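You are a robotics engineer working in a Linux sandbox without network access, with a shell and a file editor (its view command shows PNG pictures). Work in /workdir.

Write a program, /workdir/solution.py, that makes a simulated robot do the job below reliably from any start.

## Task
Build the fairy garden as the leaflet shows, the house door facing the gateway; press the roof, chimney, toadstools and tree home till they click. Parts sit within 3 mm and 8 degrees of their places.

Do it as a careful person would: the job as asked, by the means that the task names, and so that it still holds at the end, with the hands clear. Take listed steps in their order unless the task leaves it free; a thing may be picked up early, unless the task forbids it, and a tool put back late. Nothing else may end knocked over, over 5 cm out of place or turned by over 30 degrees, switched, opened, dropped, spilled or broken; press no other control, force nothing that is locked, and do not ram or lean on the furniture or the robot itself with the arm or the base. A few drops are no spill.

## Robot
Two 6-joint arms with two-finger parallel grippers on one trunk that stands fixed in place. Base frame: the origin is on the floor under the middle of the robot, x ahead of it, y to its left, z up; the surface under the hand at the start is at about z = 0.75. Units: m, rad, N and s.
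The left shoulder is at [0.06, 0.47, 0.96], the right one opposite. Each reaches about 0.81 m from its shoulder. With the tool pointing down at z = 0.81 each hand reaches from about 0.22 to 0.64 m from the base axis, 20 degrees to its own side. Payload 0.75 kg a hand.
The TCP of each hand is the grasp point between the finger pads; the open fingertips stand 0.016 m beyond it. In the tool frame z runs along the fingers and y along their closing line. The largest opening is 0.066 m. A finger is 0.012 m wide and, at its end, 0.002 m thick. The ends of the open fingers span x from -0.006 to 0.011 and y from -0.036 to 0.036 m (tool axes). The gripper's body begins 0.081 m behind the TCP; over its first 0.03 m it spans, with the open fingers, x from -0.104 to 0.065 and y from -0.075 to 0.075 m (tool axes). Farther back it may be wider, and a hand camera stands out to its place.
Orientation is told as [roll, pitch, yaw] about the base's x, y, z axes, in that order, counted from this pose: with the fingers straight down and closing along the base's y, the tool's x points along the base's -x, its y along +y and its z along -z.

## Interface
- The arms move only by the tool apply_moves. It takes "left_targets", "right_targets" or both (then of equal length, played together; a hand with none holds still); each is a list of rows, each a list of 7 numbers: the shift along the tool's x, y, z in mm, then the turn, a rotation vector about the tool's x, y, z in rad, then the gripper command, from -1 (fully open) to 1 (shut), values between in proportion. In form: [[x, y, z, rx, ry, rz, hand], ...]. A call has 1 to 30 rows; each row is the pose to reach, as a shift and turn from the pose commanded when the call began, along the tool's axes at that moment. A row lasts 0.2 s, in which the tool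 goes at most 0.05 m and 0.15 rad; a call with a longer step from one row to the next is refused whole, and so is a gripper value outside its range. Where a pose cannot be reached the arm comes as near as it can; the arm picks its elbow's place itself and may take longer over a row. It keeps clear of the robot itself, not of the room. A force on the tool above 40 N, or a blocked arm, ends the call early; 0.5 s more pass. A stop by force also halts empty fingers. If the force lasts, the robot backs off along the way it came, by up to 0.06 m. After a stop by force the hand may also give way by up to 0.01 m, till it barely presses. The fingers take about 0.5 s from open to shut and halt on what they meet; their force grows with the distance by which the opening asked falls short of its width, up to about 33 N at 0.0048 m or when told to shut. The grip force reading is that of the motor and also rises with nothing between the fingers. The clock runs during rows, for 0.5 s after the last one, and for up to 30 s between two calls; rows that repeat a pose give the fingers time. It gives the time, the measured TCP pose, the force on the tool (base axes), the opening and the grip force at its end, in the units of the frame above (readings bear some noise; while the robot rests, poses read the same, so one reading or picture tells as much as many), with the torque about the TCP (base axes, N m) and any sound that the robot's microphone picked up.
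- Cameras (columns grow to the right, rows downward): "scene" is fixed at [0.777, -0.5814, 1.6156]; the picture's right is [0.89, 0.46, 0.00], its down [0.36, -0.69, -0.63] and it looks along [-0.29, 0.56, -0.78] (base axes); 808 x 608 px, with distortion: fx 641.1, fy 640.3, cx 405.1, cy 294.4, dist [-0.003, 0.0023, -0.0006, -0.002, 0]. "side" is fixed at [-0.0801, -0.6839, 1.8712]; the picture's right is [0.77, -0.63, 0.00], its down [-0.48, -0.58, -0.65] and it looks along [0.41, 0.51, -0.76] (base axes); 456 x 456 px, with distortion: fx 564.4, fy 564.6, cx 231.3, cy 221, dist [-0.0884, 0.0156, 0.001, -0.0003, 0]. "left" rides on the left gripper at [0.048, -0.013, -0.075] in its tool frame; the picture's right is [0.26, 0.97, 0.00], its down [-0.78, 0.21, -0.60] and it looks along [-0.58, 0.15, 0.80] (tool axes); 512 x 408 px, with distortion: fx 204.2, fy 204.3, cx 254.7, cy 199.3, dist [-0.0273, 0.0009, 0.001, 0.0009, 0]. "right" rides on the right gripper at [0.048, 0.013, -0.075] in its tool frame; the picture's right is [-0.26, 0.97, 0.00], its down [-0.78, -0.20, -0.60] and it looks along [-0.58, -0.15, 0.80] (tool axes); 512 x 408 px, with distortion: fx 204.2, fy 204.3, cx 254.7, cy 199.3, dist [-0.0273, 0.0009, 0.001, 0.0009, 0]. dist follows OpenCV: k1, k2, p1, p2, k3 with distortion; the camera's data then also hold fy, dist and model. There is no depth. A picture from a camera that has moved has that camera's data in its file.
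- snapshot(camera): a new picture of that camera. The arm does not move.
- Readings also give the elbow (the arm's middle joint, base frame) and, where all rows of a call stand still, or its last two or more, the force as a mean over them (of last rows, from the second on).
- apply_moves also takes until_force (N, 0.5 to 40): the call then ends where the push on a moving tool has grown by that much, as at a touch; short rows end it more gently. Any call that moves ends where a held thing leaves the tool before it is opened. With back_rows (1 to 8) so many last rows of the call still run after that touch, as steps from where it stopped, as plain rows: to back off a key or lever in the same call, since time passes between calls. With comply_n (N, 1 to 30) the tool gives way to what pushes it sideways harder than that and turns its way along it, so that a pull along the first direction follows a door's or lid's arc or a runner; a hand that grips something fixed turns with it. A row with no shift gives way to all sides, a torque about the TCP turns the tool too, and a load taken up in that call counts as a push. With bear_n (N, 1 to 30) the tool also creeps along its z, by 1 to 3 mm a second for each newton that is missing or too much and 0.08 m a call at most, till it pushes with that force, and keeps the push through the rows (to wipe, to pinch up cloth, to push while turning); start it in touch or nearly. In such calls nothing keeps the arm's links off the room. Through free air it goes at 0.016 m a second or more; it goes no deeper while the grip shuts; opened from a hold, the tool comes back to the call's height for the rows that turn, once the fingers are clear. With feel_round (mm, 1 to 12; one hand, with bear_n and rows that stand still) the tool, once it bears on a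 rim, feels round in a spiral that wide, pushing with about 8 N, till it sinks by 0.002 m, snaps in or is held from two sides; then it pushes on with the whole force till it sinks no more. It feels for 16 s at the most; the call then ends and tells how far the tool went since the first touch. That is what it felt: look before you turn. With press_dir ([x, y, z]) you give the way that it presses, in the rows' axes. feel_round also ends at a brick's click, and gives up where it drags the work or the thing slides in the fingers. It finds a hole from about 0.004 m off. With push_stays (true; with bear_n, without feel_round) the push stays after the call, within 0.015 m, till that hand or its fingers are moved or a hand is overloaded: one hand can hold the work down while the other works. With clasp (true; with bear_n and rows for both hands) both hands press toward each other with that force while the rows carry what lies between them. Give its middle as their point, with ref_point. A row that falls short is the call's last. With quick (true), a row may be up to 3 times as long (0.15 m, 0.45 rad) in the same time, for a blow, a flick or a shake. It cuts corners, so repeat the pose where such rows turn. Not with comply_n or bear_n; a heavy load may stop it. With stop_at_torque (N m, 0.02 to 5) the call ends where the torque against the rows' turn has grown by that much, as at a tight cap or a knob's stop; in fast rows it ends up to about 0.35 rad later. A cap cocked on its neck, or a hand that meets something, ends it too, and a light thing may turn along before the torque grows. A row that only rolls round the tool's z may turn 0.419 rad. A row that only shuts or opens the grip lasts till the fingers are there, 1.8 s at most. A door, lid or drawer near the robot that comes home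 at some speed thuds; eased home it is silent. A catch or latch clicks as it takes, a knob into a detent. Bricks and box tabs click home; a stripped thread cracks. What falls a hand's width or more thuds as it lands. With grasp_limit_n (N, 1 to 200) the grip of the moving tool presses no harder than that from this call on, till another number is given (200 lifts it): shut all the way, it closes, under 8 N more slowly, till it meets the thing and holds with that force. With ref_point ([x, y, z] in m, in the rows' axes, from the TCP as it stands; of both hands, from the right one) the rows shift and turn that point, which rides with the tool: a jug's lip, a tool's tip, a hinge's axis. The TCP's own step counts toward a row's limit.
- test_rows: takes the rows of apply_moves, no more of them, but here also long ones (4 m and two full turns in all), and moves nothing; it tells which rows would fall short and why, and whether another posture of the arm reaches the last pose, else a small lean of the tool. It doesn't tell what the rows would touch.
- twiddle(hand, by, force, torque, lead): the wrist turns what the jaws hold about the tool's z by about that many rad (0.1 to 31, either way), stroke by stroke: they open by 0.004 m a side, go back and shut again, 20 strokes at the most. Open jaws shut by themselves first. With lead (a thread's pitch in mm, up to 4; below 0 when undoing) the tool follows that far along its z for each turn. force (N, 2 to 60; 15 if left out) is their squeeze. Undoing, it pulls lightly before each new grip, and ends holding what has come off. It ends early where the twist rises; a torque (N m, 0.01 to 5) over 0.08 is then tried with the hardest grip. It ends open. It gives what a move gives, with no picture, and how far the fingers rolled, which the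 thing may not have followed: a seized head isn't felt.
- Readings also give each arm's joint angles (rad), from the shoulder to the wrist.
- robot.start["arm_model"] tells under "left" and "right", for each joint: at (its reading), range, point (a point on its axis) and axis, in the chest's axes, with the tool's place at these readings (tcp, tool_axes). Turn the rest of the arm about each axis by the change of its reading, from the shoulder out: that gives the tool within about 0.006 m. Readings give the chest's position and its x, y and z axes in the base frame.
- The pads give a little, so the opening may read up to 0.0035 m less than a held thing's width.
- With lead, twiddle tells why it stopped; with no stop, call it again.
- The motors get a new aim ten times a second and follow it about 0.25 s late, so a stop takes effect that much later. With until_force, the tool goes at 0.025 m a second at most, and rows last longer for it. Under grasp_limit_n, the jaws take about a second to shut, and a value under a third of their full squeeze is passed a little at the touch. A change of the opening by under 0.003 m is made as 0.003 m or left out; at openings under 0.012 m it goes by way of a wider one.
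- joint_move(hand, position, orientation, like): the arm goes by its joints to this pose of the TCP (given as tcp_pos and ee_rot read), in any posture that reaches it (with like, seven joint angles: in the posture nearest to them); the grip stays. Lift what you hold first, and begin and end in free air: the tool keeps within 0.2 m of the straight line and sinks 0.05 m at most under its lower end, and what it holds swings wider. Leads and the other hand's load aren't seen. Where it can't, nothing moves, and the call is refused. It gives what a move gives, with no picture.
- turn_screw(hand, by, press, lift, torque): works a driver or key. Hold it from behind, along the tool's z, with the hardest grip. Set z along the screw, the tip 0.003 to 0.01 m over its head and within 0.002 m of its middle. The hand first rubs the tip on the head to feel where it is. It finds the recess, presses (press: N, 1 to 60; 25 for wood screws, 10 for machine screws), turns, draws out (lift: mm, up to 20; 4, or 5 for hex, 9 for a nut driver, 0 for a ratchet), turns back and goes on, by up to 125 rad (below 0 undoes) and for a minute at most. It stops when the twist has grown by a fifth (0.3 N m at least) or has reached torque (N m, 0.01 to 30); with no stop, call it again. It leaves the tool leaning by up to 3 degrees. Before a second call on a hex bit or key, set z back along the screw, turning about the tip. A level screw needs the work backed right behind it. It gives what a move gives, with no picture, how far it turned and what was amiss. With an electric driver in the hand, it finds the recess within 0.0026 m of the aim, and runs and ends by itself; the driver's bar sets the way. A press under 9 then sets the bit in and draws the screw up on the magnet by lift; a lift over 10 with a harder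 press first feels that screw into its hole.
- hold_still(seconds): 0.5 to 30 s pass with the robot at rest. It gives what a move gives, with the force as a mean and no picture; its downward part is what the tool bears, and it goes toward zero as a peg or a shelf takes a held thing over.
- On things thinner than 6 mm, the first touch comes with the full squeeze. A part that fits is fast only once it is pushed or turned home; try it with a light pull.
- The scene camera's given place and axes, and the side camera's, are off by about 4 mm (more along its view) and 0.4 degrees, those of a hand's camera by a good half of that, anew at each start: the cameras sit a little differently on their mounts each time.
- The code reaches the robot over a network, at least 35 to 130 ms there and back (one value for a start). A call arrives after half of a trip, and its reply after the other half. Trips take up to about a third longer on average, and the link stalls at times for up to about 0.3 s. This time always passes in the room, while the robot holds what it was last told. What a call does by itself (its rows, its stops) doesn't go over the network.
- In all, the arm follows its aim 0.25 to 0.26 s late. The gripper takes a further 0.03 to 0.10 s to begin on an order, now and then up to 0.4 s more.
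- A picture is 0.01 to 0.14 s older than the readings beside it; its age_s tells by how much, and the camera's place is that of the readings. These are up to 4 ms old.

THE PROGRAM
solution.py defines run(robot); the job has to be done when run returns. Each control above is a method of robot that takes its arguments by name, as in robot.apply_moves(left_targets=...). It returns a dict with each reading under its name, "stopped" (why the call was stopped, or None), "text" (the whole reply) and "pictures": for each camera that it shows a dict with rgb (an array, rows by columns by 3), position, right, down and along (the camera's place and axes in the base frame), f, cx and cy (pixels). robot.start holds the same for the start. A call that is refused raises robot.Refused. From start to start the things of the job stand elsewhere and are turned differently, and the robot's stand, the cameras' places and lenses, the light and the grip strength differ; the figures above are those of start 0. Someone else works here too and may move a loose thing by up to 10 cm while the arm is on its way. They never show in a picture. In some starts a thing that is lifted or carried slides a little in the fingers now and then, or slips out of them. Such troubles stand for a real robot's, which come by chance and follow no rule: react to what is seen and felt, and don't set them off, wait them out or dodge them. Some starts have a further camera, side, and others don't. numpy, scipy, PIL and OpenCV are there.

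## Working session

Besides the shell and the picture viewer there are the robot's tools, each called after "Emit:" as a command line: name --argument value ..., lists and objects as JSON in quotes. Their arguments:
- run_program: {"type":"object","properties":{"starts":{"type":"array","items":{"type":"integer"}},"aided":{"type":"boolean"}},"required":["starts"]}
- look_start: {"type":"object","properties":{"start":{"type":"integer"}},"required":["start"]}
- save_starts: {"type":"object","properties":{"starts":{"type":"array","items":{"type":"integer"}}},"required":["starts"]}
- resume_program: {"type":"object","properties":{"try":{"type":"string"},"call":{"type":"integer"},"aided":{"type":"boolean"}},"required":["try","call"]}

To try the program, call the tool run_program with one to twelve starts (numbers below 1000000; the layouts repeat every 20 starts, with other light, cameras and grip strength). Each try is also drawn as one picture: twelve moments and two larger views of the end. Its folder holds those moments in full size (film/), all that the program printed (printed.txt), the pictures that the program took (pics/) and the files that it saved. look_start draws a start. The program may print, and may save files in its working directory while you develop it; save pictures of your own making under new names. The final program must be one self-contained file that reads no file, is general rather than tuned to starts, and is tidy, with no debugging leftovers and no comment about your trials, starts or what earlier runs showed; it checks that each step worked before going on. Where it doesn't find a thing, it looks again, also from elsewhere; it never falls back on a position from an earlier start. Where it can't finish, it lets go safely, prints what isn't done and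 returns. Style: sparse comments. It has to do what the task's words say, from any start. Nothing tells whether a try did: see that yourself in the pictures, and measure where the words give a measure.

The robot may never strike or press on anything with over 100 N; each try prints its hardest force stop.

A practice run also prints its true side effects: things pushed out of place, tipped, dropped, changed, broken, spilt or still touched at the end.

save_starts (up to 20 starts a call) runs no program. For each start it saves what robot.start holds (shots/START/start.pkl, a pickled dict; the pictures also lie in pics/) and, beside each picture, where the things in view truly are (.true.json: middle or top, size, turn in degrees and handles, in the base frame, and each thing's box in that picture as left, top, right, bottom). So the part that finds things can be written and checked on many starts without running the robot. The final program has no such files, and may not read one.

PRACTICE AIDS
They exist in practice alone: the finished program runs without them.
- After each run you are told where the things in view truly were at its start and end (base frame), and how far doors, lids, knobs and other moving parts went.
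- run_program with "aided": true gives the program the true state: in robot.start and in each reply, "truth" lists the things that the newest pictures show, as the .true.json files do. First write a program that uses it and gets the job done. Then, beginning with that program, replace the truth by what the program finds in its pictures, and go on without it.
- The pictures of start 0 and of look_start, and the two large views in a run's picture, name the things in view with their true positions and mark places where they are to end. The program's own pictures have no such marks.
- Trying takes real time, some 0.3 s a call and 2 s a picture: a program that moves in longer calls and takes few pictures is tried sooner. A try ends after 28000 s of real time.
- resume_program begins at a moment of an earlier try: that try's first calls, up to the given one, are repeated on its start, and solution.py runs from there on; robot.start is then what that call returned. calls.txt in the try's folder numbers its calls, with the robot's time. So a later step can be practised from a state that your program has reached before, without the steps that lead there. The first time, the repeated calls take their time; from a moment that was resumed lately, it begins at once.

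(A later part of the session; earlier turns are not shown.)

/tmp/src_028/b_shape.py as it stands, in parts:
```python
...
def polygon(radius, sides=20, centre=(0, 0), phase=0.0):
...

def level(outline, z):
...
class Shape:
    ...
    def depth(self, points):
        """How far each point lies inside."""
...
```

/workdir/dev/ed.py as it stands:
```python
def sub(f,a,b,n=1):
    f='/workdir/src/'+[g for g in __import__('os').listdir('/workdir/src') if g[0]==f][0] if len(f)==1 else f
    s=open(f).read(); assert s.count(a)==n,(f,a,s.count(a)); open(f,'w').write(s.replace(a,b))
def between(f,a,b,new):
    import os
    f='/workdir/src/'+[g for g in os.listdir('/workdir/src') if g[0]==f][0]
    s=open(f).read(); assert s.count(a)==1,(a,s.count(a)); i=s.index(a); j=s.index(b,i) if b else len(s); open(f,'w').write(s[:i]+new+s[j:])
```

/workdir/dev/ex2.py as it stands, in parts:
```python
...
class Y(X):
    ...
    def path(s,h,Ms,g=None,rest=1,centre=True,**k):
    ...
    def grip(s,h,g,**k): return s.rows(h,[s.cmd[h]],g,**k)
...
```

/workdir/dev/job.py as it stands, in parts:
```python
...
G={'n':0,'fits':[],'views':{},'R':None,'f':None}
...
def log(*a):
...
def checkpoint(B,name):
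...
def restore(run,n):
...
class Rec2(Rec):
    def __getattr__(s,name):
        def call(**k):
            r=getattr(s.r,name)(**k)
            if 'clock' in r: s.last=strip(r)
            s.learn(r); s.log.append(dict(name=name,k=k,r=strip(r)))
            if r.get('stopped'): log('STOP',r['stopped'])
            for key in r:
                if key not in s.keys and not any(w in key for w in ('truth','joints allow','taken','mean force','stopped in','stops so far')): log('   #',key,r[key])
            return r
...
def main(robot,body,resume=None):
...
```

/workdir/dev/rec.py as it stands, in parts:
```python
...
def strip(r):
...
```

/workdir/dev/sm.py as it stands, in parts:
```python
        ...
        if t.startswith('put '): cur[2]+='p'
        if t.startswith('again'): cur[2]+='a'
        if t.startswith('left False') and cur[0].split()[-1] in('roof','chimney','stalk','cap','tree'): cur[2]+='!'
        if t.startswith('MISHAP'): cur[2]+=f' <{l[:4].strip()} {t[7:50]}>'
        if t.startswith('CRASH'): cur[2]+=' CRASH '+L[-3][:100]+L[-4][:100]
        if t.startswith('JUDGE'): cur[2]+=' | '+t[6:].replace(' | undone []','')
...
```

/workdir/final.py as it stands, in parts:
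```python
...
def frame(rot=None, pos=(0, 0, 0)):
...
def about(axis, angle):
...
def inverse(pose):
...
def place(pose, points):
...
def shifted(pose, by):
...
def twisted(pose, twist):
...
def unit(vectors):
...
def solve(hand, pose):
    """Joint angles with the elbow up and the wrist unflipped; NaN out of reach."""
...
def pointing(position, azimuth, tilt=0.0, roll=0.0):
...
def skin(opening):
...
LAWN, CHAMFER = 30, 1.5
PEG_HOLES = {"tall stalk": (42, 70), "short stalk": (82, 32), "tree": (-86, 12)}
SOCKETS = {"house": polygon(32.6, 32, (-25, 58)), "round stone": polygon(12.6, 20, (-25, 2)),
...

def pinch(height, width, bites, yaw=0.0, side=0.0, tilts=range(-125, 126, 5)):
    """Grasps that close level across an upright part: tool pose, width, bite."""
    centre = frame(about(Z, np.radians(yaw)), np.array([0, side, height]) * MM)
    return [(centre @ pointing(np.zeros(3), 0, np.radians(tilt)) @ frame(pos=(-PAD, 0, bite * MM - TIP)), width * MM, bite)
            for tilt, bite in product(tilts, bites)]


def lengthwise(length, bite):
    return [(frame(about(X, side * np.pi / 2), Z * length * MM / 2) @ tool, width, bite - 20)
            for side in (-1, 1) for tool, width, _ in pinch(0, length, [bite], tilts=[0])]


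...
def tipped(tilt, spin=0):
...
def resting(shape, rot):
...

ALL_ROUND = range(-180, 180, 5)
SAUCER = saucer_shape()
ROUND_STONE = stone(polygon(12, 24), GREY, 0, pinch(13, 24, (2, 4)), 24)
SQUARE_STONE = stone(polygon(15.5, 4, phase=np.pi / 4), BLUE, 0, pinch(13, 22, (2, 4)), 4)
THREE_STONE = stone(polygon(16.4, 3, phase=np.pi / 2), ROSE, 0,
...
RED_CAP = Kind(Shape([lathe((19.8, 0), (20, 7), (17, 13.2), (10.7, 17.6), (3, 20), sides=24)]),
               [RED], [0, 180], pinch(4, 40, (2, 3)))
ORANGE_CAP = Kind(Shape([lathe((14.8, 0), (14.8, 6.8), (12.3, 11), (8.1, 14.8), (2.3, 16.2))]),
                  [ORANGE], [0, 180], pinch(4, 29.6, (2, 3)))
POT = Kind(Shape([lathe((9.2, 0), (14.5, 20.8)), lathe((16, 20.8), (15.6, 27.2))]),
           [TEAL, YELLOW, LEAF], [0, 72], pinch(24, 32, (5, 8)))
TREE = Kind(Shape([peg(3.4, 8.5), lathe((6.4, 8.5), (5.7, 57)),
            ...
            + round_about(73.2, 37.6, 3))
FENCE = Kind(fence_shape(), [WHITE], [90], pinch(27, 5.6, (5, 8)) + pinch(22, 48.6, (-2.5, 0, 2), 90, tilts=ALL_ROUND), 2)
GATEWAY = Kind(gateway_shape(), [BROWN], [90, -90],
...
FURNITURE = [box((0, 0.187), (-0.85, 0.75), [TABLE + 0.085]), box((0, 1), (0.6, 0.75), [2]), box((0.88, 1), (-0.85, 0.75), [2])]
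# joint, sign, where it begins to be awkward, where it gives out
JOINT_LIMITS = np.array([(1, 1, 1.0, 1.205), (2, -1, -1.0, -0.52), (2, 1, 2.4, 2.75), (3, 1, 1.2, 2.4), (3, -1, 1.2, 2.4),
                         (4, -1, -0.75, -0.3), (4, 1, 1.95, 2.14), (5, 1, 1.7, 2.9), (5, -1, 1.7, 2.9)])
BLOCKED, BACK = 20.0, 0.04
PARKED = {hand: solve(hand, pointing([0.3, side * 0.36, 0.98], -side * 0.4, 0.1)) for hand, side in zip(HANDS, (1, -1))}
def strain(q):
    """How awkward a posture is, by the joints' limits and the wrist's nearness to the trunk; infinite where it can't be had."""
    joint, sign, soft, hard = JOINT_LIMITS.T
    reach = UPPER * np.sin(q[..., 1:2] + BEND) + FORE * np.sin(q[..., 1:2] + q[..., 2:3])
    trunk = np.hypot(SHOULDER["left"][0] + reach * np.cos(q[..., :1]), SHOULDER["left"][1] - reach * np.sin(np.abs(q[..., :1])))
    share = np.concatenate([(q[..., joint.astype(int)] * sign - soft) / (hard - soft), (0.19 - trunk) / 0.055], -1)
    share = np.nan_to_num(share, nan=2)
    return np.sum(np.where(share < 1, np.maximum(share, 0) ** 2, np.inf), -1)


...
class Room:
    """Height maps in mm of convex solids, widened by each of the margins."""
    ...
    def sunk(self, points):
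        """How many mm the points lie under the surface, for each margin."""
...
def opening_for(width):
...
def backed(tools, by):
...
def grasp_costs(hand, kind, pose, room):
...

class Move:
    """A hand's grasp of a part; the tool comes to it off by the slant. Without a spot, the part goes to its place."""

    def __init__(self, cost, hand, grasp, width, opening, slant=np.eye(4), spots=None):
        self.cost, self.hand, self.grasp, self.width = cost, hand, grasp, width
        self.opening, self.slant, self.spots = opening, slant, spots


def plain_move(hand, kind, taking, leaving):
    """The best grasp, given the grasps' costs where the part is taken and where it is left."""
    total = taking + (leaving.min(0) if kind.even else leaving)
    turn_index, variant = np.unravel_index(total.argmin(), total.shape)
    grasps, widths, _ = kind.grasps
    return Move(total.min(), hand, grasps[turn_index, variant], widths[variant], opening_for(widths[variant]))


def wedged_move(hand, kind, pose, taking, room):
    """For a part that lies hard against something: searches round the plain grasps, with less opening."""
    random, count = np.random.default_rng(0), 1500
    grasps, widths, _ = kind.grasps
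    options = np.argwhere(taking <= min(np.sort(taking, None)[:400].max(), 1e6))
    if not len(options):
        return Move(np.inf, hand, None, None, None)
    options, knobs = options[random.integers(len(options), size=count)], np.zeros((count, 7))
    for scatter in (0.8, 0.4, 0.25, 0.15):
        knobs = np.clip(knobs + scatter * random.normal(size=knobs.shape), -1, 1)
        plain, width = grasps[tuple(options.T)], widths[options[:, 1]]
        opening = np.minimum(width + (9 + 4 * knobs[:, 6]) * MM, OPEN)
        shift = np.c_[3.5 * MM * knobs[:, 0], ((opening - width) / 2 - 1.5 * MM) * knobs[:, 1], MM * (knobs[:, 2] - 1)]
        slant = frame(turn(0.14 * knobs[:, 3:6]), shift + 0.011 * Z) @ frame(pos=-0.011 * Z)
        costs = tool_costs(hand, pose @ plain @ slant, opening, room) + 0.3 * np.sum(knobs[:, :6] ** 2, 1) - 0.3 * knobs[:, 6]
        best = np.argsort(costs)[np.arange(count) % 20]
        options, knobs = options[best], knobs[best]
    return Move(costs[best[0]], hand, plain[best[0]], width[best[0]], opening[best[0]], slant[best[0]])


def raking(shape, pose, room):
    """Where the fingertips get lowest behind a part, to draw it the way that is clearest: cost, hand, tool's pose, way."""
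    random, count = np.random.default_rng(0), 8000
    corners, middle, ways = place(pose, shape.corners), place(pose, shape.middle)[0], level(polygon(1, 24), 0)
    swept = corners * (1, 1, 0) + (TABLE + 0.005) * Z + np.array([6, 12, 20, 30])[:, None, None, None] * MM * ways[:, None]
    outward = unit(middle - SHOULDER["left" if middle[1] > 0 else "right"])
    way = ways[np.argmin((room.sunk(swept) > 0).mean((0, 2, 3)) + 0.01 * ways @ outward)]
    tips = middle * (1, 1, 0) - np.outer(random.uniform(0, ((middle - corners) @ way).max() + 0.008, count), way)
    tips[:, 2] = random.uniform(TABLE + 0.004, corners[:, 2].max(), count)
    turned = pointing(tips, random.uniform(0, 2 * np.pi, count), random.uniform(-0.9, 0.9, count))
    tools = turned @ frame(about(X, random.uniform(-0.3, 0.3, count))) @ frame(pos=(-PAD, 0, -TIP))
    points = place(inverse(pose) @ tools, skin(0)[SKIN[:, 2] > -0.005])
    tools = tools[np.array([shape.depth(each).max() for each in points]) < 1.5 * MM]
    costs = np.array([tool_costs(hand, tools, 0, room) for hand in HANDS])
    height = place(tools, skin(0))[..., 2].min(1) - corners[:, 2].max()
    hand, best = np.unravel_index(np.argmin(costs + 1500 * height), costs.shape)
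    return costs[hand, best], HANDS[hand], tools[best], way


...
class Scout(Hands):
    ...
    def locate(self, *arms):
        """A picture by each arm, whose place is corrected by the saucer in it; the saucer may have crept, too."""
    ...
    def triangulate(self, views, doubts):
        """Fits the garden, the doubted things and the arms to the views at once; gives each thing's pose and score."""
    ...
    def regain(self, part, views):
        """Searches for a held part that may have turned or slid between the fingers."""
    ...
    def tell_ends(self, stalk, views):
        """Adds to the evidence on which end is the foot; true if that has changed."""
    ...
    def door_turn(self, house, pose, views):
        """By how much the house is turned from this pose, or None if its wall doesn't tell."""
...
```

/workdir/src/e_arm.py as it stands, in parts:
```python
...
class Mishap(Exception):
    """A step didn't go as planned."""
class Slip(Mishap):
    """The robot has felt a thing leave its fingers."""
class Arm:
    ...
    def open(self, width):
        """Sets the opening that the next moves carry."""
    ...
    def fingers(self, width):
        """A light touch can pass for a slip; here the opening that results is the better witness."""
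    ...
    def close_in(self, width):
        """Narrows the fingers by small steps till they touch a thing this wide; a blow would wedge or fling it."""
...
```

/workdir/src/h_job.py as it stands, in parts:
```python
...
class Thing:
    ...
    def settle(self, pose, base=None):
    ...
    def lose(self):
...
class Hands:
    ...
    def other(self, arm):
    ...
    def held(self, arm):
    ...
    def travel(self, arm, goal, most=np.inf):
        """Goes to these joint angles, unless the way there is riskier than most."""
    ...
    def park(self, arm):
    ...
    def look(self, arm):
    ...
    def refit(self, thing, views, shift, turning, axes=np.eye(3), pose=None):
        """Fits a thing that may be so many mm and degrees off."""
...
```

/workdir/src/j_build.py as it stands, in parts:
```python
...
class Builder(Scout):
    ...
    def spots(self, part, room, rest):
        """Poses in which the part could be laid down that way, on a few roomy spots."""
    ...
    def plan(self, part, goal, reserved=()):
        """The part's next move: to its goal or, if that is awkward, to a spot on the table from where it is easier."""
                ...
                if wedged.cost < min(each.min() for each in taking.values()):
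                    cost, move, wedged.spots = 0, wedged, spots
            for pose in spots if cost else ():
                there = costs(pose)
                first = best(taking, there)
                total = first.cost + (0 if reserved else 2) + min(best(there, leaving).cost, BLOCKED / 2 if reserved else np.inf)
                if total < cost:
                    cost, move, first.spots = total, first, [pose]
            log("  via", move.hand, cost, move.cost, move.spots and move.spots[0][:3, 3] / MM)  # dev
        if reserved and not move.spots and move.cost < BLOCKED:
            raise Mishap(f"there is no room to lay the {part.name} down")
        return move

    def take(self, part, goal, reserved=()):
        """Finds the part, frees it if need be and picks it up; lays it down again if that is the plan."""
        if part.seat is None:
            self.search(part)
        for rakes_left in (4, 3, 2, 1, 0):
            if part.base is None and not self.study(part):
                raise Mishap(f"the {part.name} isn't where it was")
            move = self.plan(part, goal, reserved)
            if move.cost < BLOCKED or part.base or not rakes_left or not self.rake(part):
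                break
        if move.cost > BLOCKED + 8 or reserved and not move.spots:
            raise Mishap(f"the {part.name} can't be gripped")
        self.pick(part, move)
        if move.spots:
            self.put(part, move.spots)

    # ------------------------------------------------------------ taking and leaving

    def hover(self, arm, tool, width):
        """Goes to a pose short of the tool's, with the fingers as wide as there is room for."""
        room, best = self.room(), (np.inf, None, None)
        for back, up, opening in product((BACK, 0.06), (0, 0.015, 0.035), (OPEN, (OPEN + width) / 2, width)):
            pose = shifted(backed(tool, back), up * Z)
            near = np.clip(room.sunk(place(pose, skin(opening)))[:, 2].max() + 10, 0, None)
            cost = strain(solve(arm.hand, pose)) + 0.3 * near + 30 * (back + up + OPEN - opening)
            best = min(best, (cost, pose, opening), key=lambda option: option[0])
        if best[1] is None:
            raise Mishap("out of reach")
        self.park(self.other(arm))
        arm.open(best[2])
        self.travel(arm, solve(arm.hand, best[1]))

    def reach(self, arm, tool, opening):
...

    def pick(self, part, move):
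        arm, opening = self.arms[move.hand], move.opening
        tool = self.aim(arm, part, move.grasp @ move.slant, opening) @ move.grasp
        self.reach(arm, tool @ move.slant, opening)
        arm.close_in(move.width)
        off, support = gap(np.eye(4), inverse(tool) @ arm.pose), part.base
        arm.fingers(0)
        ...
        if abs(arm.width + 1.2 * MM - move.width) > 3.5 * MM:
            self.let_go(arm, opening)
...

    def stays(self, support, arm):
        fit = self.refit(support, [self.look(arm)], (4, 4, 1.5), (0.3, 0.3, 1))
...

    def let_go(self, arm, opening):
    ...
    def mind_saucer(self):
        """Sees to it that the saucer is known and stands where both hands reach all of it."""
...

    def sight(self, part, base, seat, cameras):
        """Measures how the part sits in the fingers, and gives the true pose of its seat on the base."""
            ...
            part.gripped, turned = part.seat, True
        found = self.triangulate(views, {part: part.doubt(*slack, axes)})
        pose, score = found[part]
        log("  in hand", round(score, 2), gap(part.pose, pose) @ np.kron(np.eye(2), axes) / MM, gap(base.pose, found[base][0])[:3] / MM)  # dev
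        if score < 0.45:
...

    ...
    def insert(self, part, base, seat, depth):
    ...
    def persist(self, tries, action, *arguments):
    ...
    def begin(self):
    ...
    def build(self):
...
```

```bash
cd /workdir && export OMP_NUM_THREADS=1 && python - <<'E'
import sys; sys.path.insert(0,'dev')
from ed import *
between('f','# joint, sign, where it begins','BLOCKED, BACK','''# joint, sign, where it begins to be awkward, where it gives out, the cost there
JOINT_LIMITS = np.array([(1, 1, 1.0, 1.21, 1.2), (2, -1, -1.0, -0.52, 1), (2, 1, 2.4, 2.75, 1), (3, 1, 1.2, 2.4, 1), (3, -1, 1.2, 2.4, 1),
                         (4, -1, -0.75, -0.15, 1.8), (4, -1, -0.33, -0.15, 14), (4, 1, 1.95, 2.14, 1), (5, 1, 1.7, 2.9, 1),
                         (5, -1, 1.7, 2.9, 1)])
''')
sub('f','''    joint, sign, soft, hard = JOINT_LIMITS.T''','''    joint, sign, soft, hard, worst = JOINT_LIMITS.T''')
sub('f','''np.maximum(share, 0) ** 2, np.inf), -1)''','''np.r_[worst, 1] * np.maximum(share, 0) ** 2, np.inf), -1)''')
sub('d','''def pinch(height, width, bites, yaw=0.0, side=0.0, tilts=range(-125, 126, 5)):''','''def pinch(height, width, bites, yaw=0.0, side=0.0, tilts=range(-180, 180, 5)):''')
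sub('d','''def lengthwise(''','''def outstretched(height, width):
    """Grasps by the very tips, for a part at the end of the arm's reach."""
    return [(tool, width, bite - 20) for tool, width, bite in pinch(height, width, (-4, -1), tilts=(-55, -50, -45, 45, 50, 55))]


def lengthwise(''')
sub('d',"ALL_ROUND = range(-180, 180, 5)\n","")
sub('d',", tilts=ALL_ROUND)",")",2)
sub('d',"pinch(24, 32, (5, 8)))","pinch(24, 32, (5, 8)) + outstretched(22, 32))")
sub('d',"pinch(13, 24, (2, 4)), 24)","pinch(13, 24, (2, 4)) + outstretched(10, 24), 24)")
sub('d',"pinch(13, 22, (2, 4)), 4)","pinch(13, 22, (2, 4)) + outstretched(11, 22), 4)")
E
cat > dev/t9.py <<'E'
from src import *
np.set_printoptions(precision=2,suppress=True,linewidth=160)
room=Room([])
for name,kind in dict(pot=POT,round=ROUND_STONE,sq=SQUARE_STONE,tri=THREE_STONE,house=HOUSE,roof=ROOF,red=RED_CAP,orange=ORANGE_CAP,chim=CHIMNEY,tall=TALL_STALK,tree=TREE).items():
  g,w,c=kind.grasps; out=[]
  for d in (0.71,0.72,0.73,0.74,0.745,0.75,0.755):
    pose=shifted(kind.rests[0],[*(SHOULDER['right'][:2]+d*unit(np.array([0.702,0.248]))),TABLE])
    cost=grasp_costs('right',kind,pose,room); k=np.unravel_index(cost.argmin(),cost.shape); out.append(cost.min())
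    if name=='pot' and 0.735<d<0.752: T=pose@g[k]; print(d,solve('right',T),solve('right',backed(T,BACK)),np.degrees(np.arccos(-T[2,2])).round(),c[k[1]])
  print(name,g.shape[:2],np.array(out))
E
python dev/t9.py
```

```text
0.74 [ 0.29  1.21  0.7   0.46  0.41 -0.58] [ 0.28  1.01  1.02  0.65  0.32 -0.78] 50.0 0.24
0.745 [ 0.29  1.19  0.73  0.47  0.4  -0.59] [ 0.27  1.    1.04  0.65  0.32 -0.79] 50.0 2.56
0.75 [ 0.36  1.2   0.7  -0.21  0.37  0.26] [ 0.37  1.    1.02 -0.32  0.26  0.38] 50.0 2.56
pot (24, 156) [ 1.28  1.7   2.2   2.86  3.77  5.27 46.41]
round (24, 156) [ 1.31  1.76  2.25  3.67  8.22 61.54   inf]
sq (4, 156) [1.41 1.86 2.45 3.75  inf  inf  inf]
tri (3, 288) [1.41 1.86 2.45  inf  inf  inf  inf]
house (36, 51) [0.96 1.33 1.76 2.34 2.77 4.32 8.94]
roof (24, 144) [1.42 1.88 2.44 8.16  inf  inf  inf]
red (24, 144) [ 3.06 25.17 25.91 33.61   inf   inf   inf]
orange (24, 144) [ 3.06 25.17 25.91 33.61   inf   inf   inf]
chim (24, 146) [27.53 39.22   inf   inf   inf   inf   inf]
tall (24, 290) [ 2.38  3.06 34.63   inf   inf   inf   inf]
tree (24, 416) [ 2.1   2.72  3.08  3.58  4.04  8.07 37.58]
```

```bash
cd /workdir && export OMP_NUM_THREADS=1 && grep -n "def depth" -A6 src/b_shape.py; python - <<'E'
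import sys; sys.path.insert(0,'dev')
from ed import *
sub('d',"pinch(4, 40, (2, 3)))","pinch(4, 40, (2, 3)) + outstretched(4, 40))")
sub('d',"pinch(4, 29.6, (2, 3)))","pinch(4, 29.6, (2, 3)) + outstretched(4, 29.6))")
between('f','class Move:','def plain_move','''class Move:
    """A hand's grasp of a part; the tool comes to it off by the slant.

    The part then goes to its place, or to one of the spots, or to the meeting: its pose there and the other hand's move."""

    def __init__(self, cost, hand=None, grasp=None, width=0.0, opening=None, slant=np.eye(4)):
        self.cost, self.hand, self.grasp, self.width, self.slant = cost, hand, grasp, width, slant
        self.opening = opening or opening_for(width)
        self.spots = self.meeting = None


''')
sub('f',", widths[variant], opening_for(widths[variant]))",", widths[variant])")
sub('f',"return Move(np.inf, hand, None, None, None)","return Move(np.inf)")
sub('f','''def raking(''','''def apart(tools, widths, other_widths):
    """Whether grippers at these poses, told in another gripper's axes, keep clear of it while both open and shut."""
    points = place(tools, skin(widths + 6 * MM))
    aside = np.abs(points[..., 1]) - other_widths[:, None] / 2
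    folded = np.stack([points[..., 0], aside - np.clip(aside - MM, 0, 7 * MM), points[..., 2]], -1)
    return np.array([max(FINGER.depth(a).max() + 3 * MM, BODY.depth(b).max() + 10 * MM) < 0 for a, b in zip(folded, points)], bool)


def passing_move(hands, kind, taking, leaving, room):
    """For a part that has to be turned over: the first hand takes it, and the second takes it over in the air."""
    random, count = np.random.default_rng(0), 12000
    grasps, widths, _ = kind.grasps
    costs = np.array([taking, np.broadcast_to(leaving.min(0) if kind.even else leaving, leaving.shape)]).reshape(2, -1)
    grasps, widths = grasps.reshape(-1, 4, 4), np.tile(widths, len(grasps))
    pairs = np.array([random.choice(np.flatnonzero(each <= each.min() + 2), count) for each in costs])
    pairs = pairs[:, np.sum(grasps[pairs[0], :3, 2] * grasps[pairs[1], :3, 2], 1) < 0.05][:, :400]
    for a, b in ((0, 1), (1, 0)):
        pairs = pairs[:, apart(inverse(grasps[pairs[a]]) @ grasps[pairs[b]], widths[pairs[b]], widths[pairs[a]])]
    if not pairs.size:
        return Move(np.inf)
    # the first tool's x, y, z, azimuth, tilt and roll
    middle, extent = np.array([0.45, 0, 0.97, 0, 0.9, 0]), np.array([0.15, 0.25, 0.09, 3.2, 0.9, 3.2])
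    pairs, knobs = pairs[:, random.integers(pairs.shape[1], size=count)], random.uniform(-1, 1, (count, 6))
    for scatter in (0, 0.2, 0.1, 0.05):
        knobs = np.clip(knobs + scatter * random.normal(size=knobs.shape), -1, 1)
        values = middle + knobs * extent
        poses = pointing(values[:, :3], *values[:, 3:].T) @ inverse(grasps[pairs[0]])
        total = 0.3 * knobs[:, 2] + 3 * (room.sunk(values[:, None, :3] * (1, 1, 0) + level(polygon(0.04, 6), TABLE))[..., 2] > 0).mean(1)
        for hand, each, chosen in zip(hands, costs, pairs):
            tools = poses @ grasps[chosen]
            total += each[chosen] + np.maximum(strain(solve(hand, tools)), strain(solve(hand, backed(tools, 0.06))))
            total += np.clip(room.sunk(place(tools, skin(OPEN)[::25]))[..., 2].max(1) + 30, 0, None)
        best = np.argsort(total)[np.arange(count // 3) % 40]
        pairs, knobs = pairs[:, best], knobs[best]
    give, take = (Move(total.min(), hand, grasps[k], widths[k]) for hand, k in zip(hands, pairs[:, 0]))
    give.meeting = poses[best[0]], take
    return give


def raking(''')
sub('j','''            log("  via", move.hand, cost, move.cost, move.spots and move.spots[0][:3, 3] / MM)  # dev
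''','''            log("  via", move.hand, cost, move.cost, move.spots and move.spots[0][:3, 3] / MM)  # dev
            for hands in (HANDS, HANDS[::-1]) if not reserved else ():
                if taking[hands[0]].min() + leaving[hands[1]].min() + 8 < cost:
                    passing = passing_move(hands, kind, taking[hands[0]], leaving[hands[1]], room)
                    log("  passing", hands[0], passing.cost, passing.meeting and passing.meeting[0][:3, 3] / MM)  # dev
                    if passing.cost + 7 < cost:
                        cost, move = passing.cost + 7, passing
''')
sub('j','''        if move.spots:
            self.put(part, move.spots)
''','''        if move.spots:
            self.put(part, move.spots)
        elif move.meeting:
            self.hand_over(part, *move.meeting)
''')
sub('j','''        self.park(self.other(arm))
        arm.open(best[2])
''','''        if not self.held(self.other(arm)):
            self.park(self.other(arm))
        arm.open(best[2])
''')
between('j','    def pick(self, part, move):','    def stays(','''    def grip(self, part, move, pose):
        """Shuts the fingers on the part, which is at this pose."""
        arm, tool = self.arms[move.hand], pose @ move.grasp
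        self.reach(arm, tool @ move.slant, move.opening)
        arm.close_in(move.width)
        off = gap(np.eye(4), inverse(tool) @ arm.pose)
        arm.fingers(0)
        log("pick", part.name, arm.hand, "tilt", np.degrees(np.arccos(-tool[2, 2])), "off", off / MM, "width", arm.width / MM, move.width / MM)  # dev
        if abs(arm.width + 1.2 * MM - move.width) > 3.5 * MM:
            self.let_go(arm, move.opening)
            raise Mishap(f"the {part.name} isn't between the fingers")
        part.base, part.askew = arm, False
        part.seat = part.gripped = inverse(move.grasp @ twisted(np.eye(4), off * (1, 0, 1, 0, 1, 0)))

    def pick(self, part, move):
        arm, support = self.arms[move.hand], part.base
        self.grip(part, move, self.aim(arm, part, move.grasp @ move.slant, move.opening))
        taken = arm.pose
        arm.go(shifted(taken, 0.025 * Z), step=0.01)
        if support and not self.stays(support, arm):
            arm.go(taken, step=0.008)
            part.settle(support.pose @ RACKED[part.name], support)
            self.let_go(arm, move.opening)
            self.lost = True
            raise Mishap(f"the {part.name} sticks in the rack")

    def hand_over(self, part, pose, move):
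        giver, taker = part.base, self.arms[move.hand]
        self.travel(giver, solve(giver.hand, pose @ inverse(part.seat)))
        self.measure_grip(part, [self.look(giver)])
        self.hover(taker, part.pose @ move.grasp, move.opening)
        fit = self.refit(part, [self.look(taker)], (4, 4, 4), (2, 2, 2))
        log("  meet", fit.score, fit.count, gap(part.pose, fit.pose) / MM)  # dev
        if fit.score < 0.45:
            raise Mishap(f"the {part.name} has slipped in the fingers")
        self.grip(part, move, fit.pose)
        self.let_go(giver, opening_for(giver.width + 2 * MM))
        self.park(giver)

''')
between('j','    def sight(self, part, base, seat, cameras):','        found = self.triangulate(views','''    def measure_grip(self, part, views):
        """Finds how the part sits in the fingers; gives its doubt that is left, and whether it has turned."""
        arm, part.seat = part.base, part.gripped
        axes, slack, turned = arm.pose[:3, :3], ((2, 0.7, 2), (0.7, 1.2 if part.kind.steady else 3, 0.7)), False
        if part.kind is HOUSE:
            angle = self.door_turn(part, part.pose, views) or 0
            if abs(angle) > 0.08:
                part.gripped, turned = part.seat @ frame(about(Z, angle)), True
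            part.seat, up = part.gripped, part.pose[:3, 2]
            axes, slack = np.c_[np.cross(axes[:, 1], up), axes[:, 1], up], (slack[0], (0.7, 1.2, 3))
        fit = self.refit(part, views[:1], *slack, axes)
        turned |= bool((fit.score < 0.65 or fit.surprise > 4) and self.regain(part, views))
        if part.kind in STALKS and part.ends < 0.3 and self.tell_ends(part, views):
            part.gripped, turned = part.seat, True
        return part.doubt(*slack, axes), turned

    def sight(self, part, base, seat, cameras):
        """Measures where the held part is, and gives the true pose of its seat on the base."""
        arm, goal, views = part.base, base.pose @ seat, self.locate(*cameras)
        doubt, turned = self.measure_grip(part, views)
''')
sub('j','{part: part.doubt(*slack, axes)})','{part: doubt})')
sub('j','@ np.kron(np.eye(2), axes) / MM, gap(base.pose','@ np.kron(np.eye(2), arm.pose[:3, :3]) / MM, gap(base.pose')
E
cat > dev/t10.py <<'E'
from job import *
G['R']=None
def clean(B):
    return B
import glob
run='032_start86'
def state(name):
    for l in open(f'/workdir/runs/{run}/dev.txt'):
        if f'===== {name} ' in l: return int(l[:4])
for name,tilts in [('fence 2',[90]),('gateway',[90]),('red cap',[180]),('orange cap',[180]),('roof',[135]),('house',[100,180]),('flower pot',[72,180]),('round stone',[90])]:
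  for tilt in tilts:
    for xy,yaw in (((0.3,0.25),0.5),((0.45,-0.2),2.5)):
        G['R']=object(); B=restore(run,state(name)); G['R']=None
        p=B.named[name]; p.settle(frame(about(Z,yaw),[*xy,TABLE])@resting(p.shape,tipped(tilt)))
        st=[s for s in STEPS if s[0]==name][0]; t=time.process_time(); src.log=lambda *a:None
        m=B.plan(p,B.named[st[2]].pose@st[3]); o=''
        if m.meeting:
            P,k=m.meeting; o=f"at {P[:3,3]} q {solve(m.hand,P@m.grasp)} {solve(k.hand,P@k.grasp)} angle {np.degrees(np.arccos(m.grasp[:3,2]@k.grasp[:3,2])):.0f} w {m.width/MM:.0f}/{k.width/MM:.0f}"
        print(name,tilt,m.hand,f'{m.cost:.1f}','spot' if m.spots else '',o,f'{time.process_time()-t:.1f}s')
E
python dev/t10.py
```

```text
76:    def depth(self, points):
77-        """How far each point lies inside."""
78-        return -np.maximum.reduceat(points @ self.planes[:, :3].T + self.planes[:, 3], self.starts, -1).min(-1)
79-
80-    def crossed(self, origins, rays, near=0.0, far=1.0, margin=0.0):
81-        """Whether each origin + t * ray, near < t < far, passes through the shape."""
82-        height = (origins @ self.planes[:, :3].T + self.planes[:, 3] - margin).astype(np.float32)
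fence 2 90 left 0.4  at [0.54 0.04 0.86] q [-0.66  0.82  1.01 -0.34  0.79  0.58] [ 0.6   0.96  1.01  1.27  0.7  -0.4 ] angle 90 w 49/6 1.0s
fence 2 90 right 0.5 spot  0.8s
gateway 90 left 0.5  at [ 0.35 -0.13  0.88] q [-1.26  0.83  0.98  0.65  0.68 -0.33] [0.39 0.12 2.24 1.33 0.87 1.98] angle 90 w 58/8 0.9s
gateway 90 right 0.3  at [ 0.36 -0.19  0.85] q [ 0.42  0.72  1.41  0.83  1.69 -1.73] [-0.99  0.82  1.04 -0.74  0.69  1.8 ] angle 90 w 58/8 1.0s
red cap 180 left 0.1  at [ 0.36 -0.18  0.88] q [-1.29  0.98  0.94  1.18  0.61  1.19] [0.26 0.93 1.66 1.4  1.89 0.16] angle 154 w 40/40 0.7s
red cap 180 right 0.2  at [ 0.37 -0.18  0.88] q [0.25 0.69 2.1  1.74 1.57 1.88] [-0.94  0.98  0.99 -1.43  0.66 -1.68] angle 158 w 40/40 0.7s
orange cap 180 left 0.2  at [0.54 0.03 0.91] q [-0.44  1.    1.05 -1.66  1.23  1.47] [0.54 0.98 1.01 1.58 1.   0.74] angle 162 w 30/30 0.7s
orange cap 180 right 0.4  at [ 0.5  -0.1   0.95] q [ 0.33  0.77  1.29  1.45  1.35 -0.6 ] [-0.71  0.9   0.95 -1.37  0.71 -1.35] angle 149 w 30/30 0.7s
roof 135 left 0.4  at [ 0.29 -0.15  0.88] q [-1.28  0.84  0.97  0.4   0.76 -1.18] [0.37 0.81 1.93 1.45 1.77 1.8 ] angle 135 w 58/58 0.6s
roof 135 right 0.3  at [ 0.33 -0.19  0.95] q [ 0.33  0.14  2.14  1.27  1.17 -1.68] [-0.96  0.9   0.92 -1.28  0.82 -0.5 ] angle 125 w 58/58 0.5s
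house 100 left 2.7 spot  3.1s
house 100 right -0.0  at [ 0.31 -0.17  0.91] q [ 0.45  0.65  1.64  1.15  1.83 -1.89] [-1.08  0.71  1.08 -0.58  0.72  1.62] angle 108 w 46/46 3.3s
house 180 left 1.8 spot  0.3s
house 180 right 1.5  at [ 0.46 -0.16  0.92] q [0.38 0.51 1.58 1.17 1.13 1.27] [-0.78  0.92  0.93 -1.3   0.75 -0.44] angle 127 w 46/46 3.3s
flower pot 72 left 0.8   0.1s
flower pot 72 right 1.0   0.1s
flower pot 180 left 0.1 spot  0.4s
flower pot 180 right -0.0 spot  0.4s
round stone 90 left 4.6 spot  0.4s
round stone 90 right 0.7  at [ 0.54 -0.03  0.87] q [0.55 0.88 0.99 0.86 0.95 1.65] [-0.63  0.89  1.04 -1.    0.7  -0.06] angle 100 w 24/24 0.6s
```

```bash
cd /workdir && cat > dev/drops.py <<'E'
from job import *
def step(B,name,tries=4):
    st=[s for s in STEPS if s[0]==name][0]; checkpoint(B,name); return B.persist(tries,B.install,B.named[name],B.named[st[2]],st[3],st[4]*MM)
def topple(B,name,tilt):
    """lays the part down in a bad way, as a drop might"""
    p=B.named[name]; checkpoint(B,'topple '+name); B.mind_saucer()
    poses=list(B.spots(p,B.room(p),resting(p.shape,tipped(tilt))))
    if p.kind in (FENCE,GATEWAY):
        st=[s for s in STEPS if s[0]==name][0]; B.take(p,B.saucer.pose@st[3]); a=p.base
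        pose=frame(about(X,0.5)@p.pose[:3,:3],poses[0][:3,3]+0.04*Z); B.travel(a,solve(a.hand,pose@inverse(p.seat)))
        a.fingers(OPEN); p.lose(); B.upset=True; return
    goal=poses[0]
    for _ in range(3):
        B.take(p,goal)
        if p.base: break
    B.put(p,poses); p.lose(); B.upset=True
def scenario(B,k):
    B.begin(); B.persist(5,B.mind_saucer)
    if k==0:
        step(B,'fence 1'); B.persist(1,topple,B,'fence 2',90); step(B,'fence 2'); B.persist(1,topple,B,'gateway',90); step(B,'gateway')
    if k==1:
        step(B,'tall stalk'); B.persist(1,topple,B,'red cap',180); step(B,'red cap'); step(B,'flower pot')
    if k==2:
        step(B,'house'); B.persist(1,topple,B,'roof',135); step(B,'roof')
    B.end()
def chancy(B,chance,seed):
    """opens the fingers at a random point of some carries"""
    rng=np.random.default_rng(seed); old=Arm.follow
    def follow(self,path,**k):
        if B.held(self) and len(path)>=5 and not k and rng.random()<chance:
            n=rng.integers(2,len(path)); old(self,path[:n],learn=0); w=self.width; self.fingers(w+0.012); self.fingers(0)
            log('DROP',B.held(self)[0].name,self.pose[:3,3]/MM); raise Slip('dropped on purpose')
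        return old(self,path,**k)
    Arm.follow=follow
E
cat > solution.py <<'E'
import os; os.environ['OMP_NUM_THREADS']=os.environ['OPENBLAS_NUM_THREADS']='1'
import sys; sys.path.insert(0,'/workdir/dev')
from drops import *
def run(robot):
    x=[t for t in robot.start['truth'] if t['name']=='little flower pot'][0]['centre'][0]
    k=1 if x>0.75 else 0 if x<0.4 else 2
    main(robot,lambda B:scenario(B,k))
E
```

```text
(no output)
```

Emit:
run_program --starts '[106,96,103]' --aided true

```text
start 106: the program ran to its end; ended at 397 s after 267 calls; force stops 0; side effects: none; picture: runs/033_start106/film.png
truly, at the start (base frame, m): garden saucer middle [0.541, 0.053, 0.767], turned -92.0 degrees; pot house middle [0.621, -0.237, 0.777], turned -85.0 degrees; round stepping stone middle [0.735, -0.29, 0.758], turned 21.0 degrees; square stepping stone middle [0.426, -0.228, 0.758], turned 105.0 degrees; three-sided stepping stone middle [0.397, -0.137, 0.758], turned -64.0 degrees; little flower pot middle [0.334, -0.068, 0.769], turned -14.0 degrees; fence panel middle [0.392, 0.347, 0.78], turned -88.0 degrees; fence panel middle [0.437, 0.348, 0.78], turned -88.0 degrees; fence panel middle [0.482, 0.35, 0.78], turned -88.0 degrees; garden gateway middle [0.527, 0.351, 0.798], turned -88.0 degrees; house roof middle [0.648, -0.131, 0.773], turned 135.0 degrees; chimney middle [0.691, 0.277, 0.756], turned -68.0 degrees; tall stalk middle [0.5, 0.435, 0.757], turned -34.0 degrees; red toadstool cap middle [0.411, -0.321, 0.76], turned 135.0 degrees; short stalk middle [0.345, 0.084, 0.757], turned -33.0 degrees; orange toadstool cap middle [0.515, -0.26, 0.759], turned 77.0 degrees
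truly, at the end (base frame, m): garden saucer middle [0.351, 0.019, 0.767], turned -91.0 degrees; pot house middle [0.621, -0.237, 0.777], turned -85.0 degrees; round stepping stone middle [0.735, -0.29, 0.758], turned 21.0 degrees; square stepping stone middle [0.426, -0.228, 0.758], turned 105.0 degrees; three-sided stepping stone middle [0.397, -0.137, 0.758], turned -64.0 degrees; little flower pot middle [0.502, -0.189, 0.769], turned -15.0 degrees; fence panel middle [0.275, -0.047, 0.79], turned -48.0 degrees; fence panel middle [0.327, -0.079, 0.79], turned -14.0 degrees; fence panel middle [0.481, 0.35, 0.78], turned -88.0 degrees; garden gateway middle [0.254, 0.018, 0.808], turned -91.0 degrees; house roof middle [0.648, -0.131, 0.773], turned 135.0 degrees; chimney middle [0.691, 0.277, 0.756], turned -68.0 degrees; tall stalk middle [0.5, 0.435, 0.757], turned -34.0 degrees; red toadstool cap middle [0.411, -0.321, 0.76], turned 135.0 degrees; short stalk middle [0.265, 0.24, 0.758], turned 89.0 degrees; orange toadstool cap middle [0.515, -0.26, 0.759], turned 77.0 degrees

start 96: the program ran to its end; ended at 668 s after 400 calls; force stops 0; side effects: none; picture: runs/033_start96/film.png
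truly, at the start (base frame, m): garden saucer middle [0.594, 0.067, 0.767], turned -88.0 degrees; pot house middle [0.33, -0.045, 0.777], turned 112.0 degrees; round stepping stone middle [0.632, -0.156, 0.758], turned -131.0 degrees; square stepping stone middle [0.465, -0.118, 0.758], turned -6.0 degrees; three-sided stepping stone middle [0.627, -0.219, 0.758], turned -166.0 degrees; little flower pot middle [0.762, -0.222, 0.769], turned 93.0 degrees; fence panel middle [0.379, 0.401, 0.78], turned -109.0 degrees; fence panel middle [0.422, 0.386, 0.78], turned -109.0 degrees; fence panel middle [0.464, 0.372, 0.78], turned -109.0 degrees; garden gateway middle [0.507, 0.357, 0.798], turned -109.0 degrees; house roof middle [0.54, -0.121, 0.768], turned -112.0 degrees; chimney middle [0.414, 0.015, 0.756], turned 114.0 degrees; tall stalk middle [0.407, 0.058, 0.757], turned 131.0 degrees; red toadstool cap middle [0.401, -0.295, 0.76], turned 62.0 degrees; short stalk middle [0.412, 0.183, 0.757], turned 34.0 degrees; orange toadstool cap middle [0.653, -0.304, 0.759], turned 178.0 degrees
truly, at the end (base frame, m): garden saucer middle [0.357, 0.031, 0.767], turned -90.0 degrees; pot house middle [0.515, -0.266, 0.777], turned -91.0 degrees; round stepping stone middle [0.632, -0.156, 0.758], turned -131.0 degrees; square stepping stone middle [0.465, -0.118, 0.758], turned -6.0 degrees; three-sided stepping stone middle [0.627, -0.219, 0.758], turned -166.0 degrees; little flower pot middle [0.329, -0.014, 0.79], turned 31.0 degrees; fence panel middle [0.379, 0.401, 0.78], turned -109.0 degrees; fence panel middle [0.422, 0.386, 0.78], turned -109.0 degrees; fence panel middle [0.464, 0.372, 0.78], turned -109.0 degrees; garden gateway middle [0.507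, 0.357, 0.798], turned -109.0 degrees; house roof middle [0.54, -0.121, 0.768], turned -112.0 degrees; chimney middle [0.424, -0.209, 0.756], turned -136.0 degrees; tall stalk middle [0.427, -0.012, 0.799], turned -163.0 degrees; red toadstool cap middle [0.427, -0.012, 0.83], turned 137.0 degrees; short stalk middle [0.271, 0.391, 0.757], turned 23.0 degrees; orange toadstool cap middle [0.653, -0.304, 0.759], turned 178.0 degrees

start 103: the program ran to its end; ended at 369 s after 224 calls; force stops 0; side effects: none; picture: runs/033_start103/film.png
truly, at the start (base frame, m): garden saucer middle [0.422, 0.027, 0.767], turned 179.0 degrees; pot house middle [0.635, -0.353, 0.777], turned -107.0 degrees; round stepping stone middle [0.451, -0.4, 0.758], turned -108.0 degrees; square stepping stone middle [0.692, -0.265, 0.758], turned -166.0 degrees; three-sided stepping stone middle [0.582, -0.115, 0.758], turned -72.0 degrees; little flower pot middle [0.422, -0.145, 0.769], turned -88.0 degrees; fence panel middle [0.443, 0.366, 0.78], turned -92.0 degrees; fence panel middle [0.488, 0.364, 0.78], turned -92.0 degrees; fence panel middle [0.533, 0.363, 0.78], turned -92.0 degrees; garden gateway middle [0.578, 0.362, 0.798], turned -92.0 degrees; house roof middle [0.451, -0.262, 0.768], turned -73.0 degrees; chimney middle [0.384, 0.378, 0.756], turned -92.0 degrees; tall stalk middle [0.685, 0.312, 0.757], turned -143.0 degrees; red toadstool cap middle [0.334, -0.158, 0.76], turned 133.0 degrees; short stalk middle [0.646, 0.059, 0.757], turned 121.0 degrees; orange toadstool cap middle [0.336, -0.234, 0.759], turned 90.0 degrees
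truly, at the end (base frame, m): garden saucer middle [0.353, 0.013, 0.767], turned 175.0 degrees; pot house middle [0.373, -0.046, 0.798], turned -179.0 degrees; round stepping stone middle [0.451, -0.4, 0.758], turned -108.0 degrees; square stepping stone middle [0.692, -0.265, 0.758], turned -166.0 degrees; three-sided stepping stone middle [0.582, -0.115, 0.758], turned -72.0 degrees; little flower pot middle [0.422, -0.145, 0.769], turned -88.0 degrees; fence panel middle [0.443, 0.366, 0.78], turned -92.0 degrees; fence panel middle [0.488, 0.364, 0.78], turned -92.0 degrees; fence panel middle [0.533, 0.363, 0.78], turned -92.0 degrees; garden gateway middle [0.578, 0.362, 0.798], turned -92.0 degrees; house roof middle [0.373, -0.046, 0.837], turned -157.0 degrees; chimney middle [0.384, 0.378, 0.756], turned -92.0 degrees; tall stalk middle [0.685, 0.312, 0.757], turned -143.0 degrees; red toadstool cap middle [0.334, -0.158, 0.76], turned 133.0 degrees; short stalk middle [0.646, 0.059, 0.757], turned 121.0 degrees; orange toadstool cap middle [0.336, -0.234, 0.759], turned 90.0 degrees
```

```bash
cd /workdir; for d in runs/033*; do echo $d; sed -n '/===== /,$p' $d/dev.txt | grep "=====\|MISHAP\|pick\|put\|direct\|via\|passing\|meet\|left [TF]\|CRASH\|Error\|risk\|END\|heard" | cut -c1-140; done
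```

```text
runs/033_start103
  74 p27  ===== house clock 144.70 cpu 34
  83 p32  direct house right 0.22 left inf 0.1 right 0.1 0.0
  96 p33  pick house right tilt 9.22 off [-1.1 0.2 0.4 -6.5 -3.6 3.5] width 46.00 46.00
 119 p39    left False 0.81 [-0.5 0.3 -0.5 11.3 5.2 6.6] | true-est [0.9 -0.9 0.0] yaw 6 tilt 0 z 21.0
 119 p39  ===== topple roof clock 208.10 cpu 40
 122 p40  direct roof left inf left inf inf right 0.0 0.0
 122 p40    via left inf inf None
 136 p42  direct roof right 135.53 left inf inf right 0.0 0.0
 136 p42    via right 135.53 135.53 None
 149 p44  direct roof right 126.26 left inf inf right 0.1 0.0
 149 p44    via right 126.26 126.26 None
 162 p46  direct roof right 97.51 left inf inf right 0.0 0.0
 162 p46    via right 97.51 97.51 None
 175 p48  direct roof right 103.68 left inf inf right 0.0 0.0
 175 p48    via right 103.68 103.68 None
 175 p48  MISHAP the roof can't be gripped
 175 p48  ===== roof clock 305.00 cpu 46
 182 p49  direct roof right 0.38 left inf 0.2 right 0.2 0.1
 194 p50  pick roof right tilt 0.59 off [-0.9 -0.4 -0.1 3.5 5.0 -1.5] width 56.20 58.00
 216 p54     # heard snap
 221 p56    left True 0.88 [0.2 0.4 0.2 12.4 -6.8 7.4] | true-est [-0.1 -1.0 0.6] yaw 28 tilt 0 z 68.0
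 224 p56  END clock 369.00 cpu 49 MB 341
runs/033_start106
 129 p33  ===== fence 1 clock 229.00 cpu 41
 129 p33  direct fence 1 left 0.04 left 0.0 0.0 right inf 0.0
 142 p34  pick fence 1 left tilt 5.03 off [0.8 -0.9 1.0 1.3 0.5 -5.5] width 4.10 5.60
 165 p41    left False 0.83 [0.4 -0.4 -0.1 -9.5 -9.0 -0.1] | true-est [-0.3 0.2 -0.6] yaw 43 tilt 0 z 22.0
 165 p41  ===== topple fence 2 clock 271.10 cpu 42
 165 p41  direct fence 2 left 0.28 left 0.0 0.2 right inf 0.0
 179 p42  pick fence 2 left tilt 20.05 off [0.0 -0.0 0.4 -10.4 0.1 -2.1] width 4.10 5.60
 181 p43  MISHAP out of reach
 181 p43  ===== fence 2 clock 291.30 cpu 43
 223 p51    left False 0.82 [0.7 -0.4 0.2 1.7 -10.4 -11.5] | true-est [-0.0 0.4 -0.6] yaw 77 tilt 0 z 22.0
 223 p51  ===== topple gateway clock 337.50 cpu 44
 223 p51  direct gateway left 0.00 left 0.0 0.0 right inf 0.0
 236 p52  pick gateway left tilt 0.28 off [-0.1 -0.8 2.1 4.2 -1.4 0.6] width 7.00 7.80
 238 p53  MISHAP out of reach
 238 p53  ===== gateway clock 358.90 cpu 45
 264 p59    left False 0.87 [-0.1 -0.1 -0.6 3.3 2.0 -2.2] | true-est [0.7 0.0 0.3] yaw 0 tilt 0 z 22.0
 267 p59  END clock 397.30 cpu 46 MB 322
runs/033_start96
 198 p46  ===== tall stalk clock 367.00 cpu 71
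 203 p48  direct tall stalk left 1.42 left 0.0 0.1 right inf 0.0
 216 p49  pick tall stalk left tilt 24.34 off [0.4 0.8 0.0 1.1 5.3 0.3] width 13.30 14.80
 236 p53     # heard snap
 241 p55    left True 0.80 [0.1 -0.3 -0.3 -4.5 -0.2 2.0] | true-est [1.0 0.0 0.3] yaw -73 tilt 0 z 22.0
 241 p55  ===== topple red cap clock 421.10 cpu 74
 244 p56  direct red cap left inf left inf 1.3 right 0.0 0.0
 244 p56    via left inf inf None
 244 p56    passing right 1.35 [530.0 -21.9 927.2]
 257 p57  pick red cap right tilt 0.31 off [0.4 -0.3 0.7 2.9 0.1 -4.8] width 39.10 40.00
 262 p59    meet 0.87 103 [-0.8 -1.6 1.5 1.9 5.4 -7.6]
 273 p59  pick red cap left tilt 69.02 off [1.0 -1.0 1.2 -0.0 4.3 0.7] width 38.80 40.00
 283 p59  put red cap [0.8 -0.9 1.5 -3.5 -3.2 4.0] [-4.4 3.0 5.3]
 286 p59  ===== red cap clock 496.10 cpu 76
 302 p65  direct red cap left inf left 0.2 0.1 right inf 0.0
 302 p65    via left inf inf None
 302 p65    passing left 0.24 [568.9 -15.8 922.9]
 315 p66  pick red cap left tilt 25.48 off [-0.8 0.7 -0.5 -3.6 -0.6 0.5] width 39.10 40.00
 320 p68    meet 0.90 82 [1.9 -0.9 -0.8 0.3 -2.9 1.0]
 331 p68  pick red cap right tilt 76.19 off [-0.5 0.0 1.2 6.0 -5.7 -1.2] width 38.80 40.00
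 351 p72     # heard snap
 356 p74    left True 0.91 [0.0 -0.4 0.2 -6.4 2.2 1.1] | true-est [1.0 0.0 -0.3] yaw -133 tilt 0 z 70.0
 356 p74  ===== flower pot clock 602.60 cpu 82
 359 p75  direct flower pot right 3.67 left inf 0.0 right 2.8 0.0
 372 p76  pick flower pot right tilt 49.44 off [-1.3 1.5 0.2 -1.4 2.4 -10.7] width 30.60 32.00
 397 p82    left False 0.85 [0.3 0.3 -0.8 -15.7 -17.3 6.9] | true-est [0.0 -1.0 5.4] yaw 121 tilt 0 z 21.0
 400 p82  END clock 668.40 cpu 85 MB 323
```

```bash
cd /workdir && python - <<'E'
import sys; sys.path.insert(0,'dev')
from ed import *
sub('/workdir/dev/job.py',"""            r=getattr(s.r,name)(**k)
""","""            if name!='snapshot' and s.last.get('clock',0)>G.get('cap',2100): raise TimeoutError('cap')
            r=getattr(s.r,name)(**k)
""")
sub('/workdir/dev/sm.py',"        if t.startswith('again')","        if t.startswith('meet'): cur[2]+='H'\n        if t.startswith('rake'): cur[2]+='r'\n        if t.startswith('DROP'): cur[2]+=f' DROP@{l[:4].strip()}'\n        if t.startswith('again')")
sub('/workdir/dev/sm.py',"if t.startswith('MISHAP'):","if t.startswith('MISHAP') and 'purpose' not in t:")
sub('/workdir/dev/sm.py',"cur[2]+=' CRASH '+L[-3][:100]+L[-4][:100]","cur[2]+=' CRASH '+[x for x in L if 'Error' in x][-1][:80]")
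E
cat > solution.py <<'E'
import os; os.environ['OMP_NUM_THREADS']=os.environ['OPENBLAS_NUM_THREADS']='1'
import sys; sys.path.insert(0,'/workdir/dev')
from drops import *
def run(robot):
    seed=int(abs(robot.start['left_tcp_pos'][0])*1e4+robot.start['pictures']['left']['f']*100)
    main(robot,lambda B:(chancy(B,0.12,seed),B.begin(),B.build(),B.end()))
E
rm -rf /tmp/src_034; cp -r src /tmp/src_034; du -sh runs | tail -1; df -h /workdir | tail -1
```

```text
32G	runs
/dev/vda        252G   33G   49G  41% /
```

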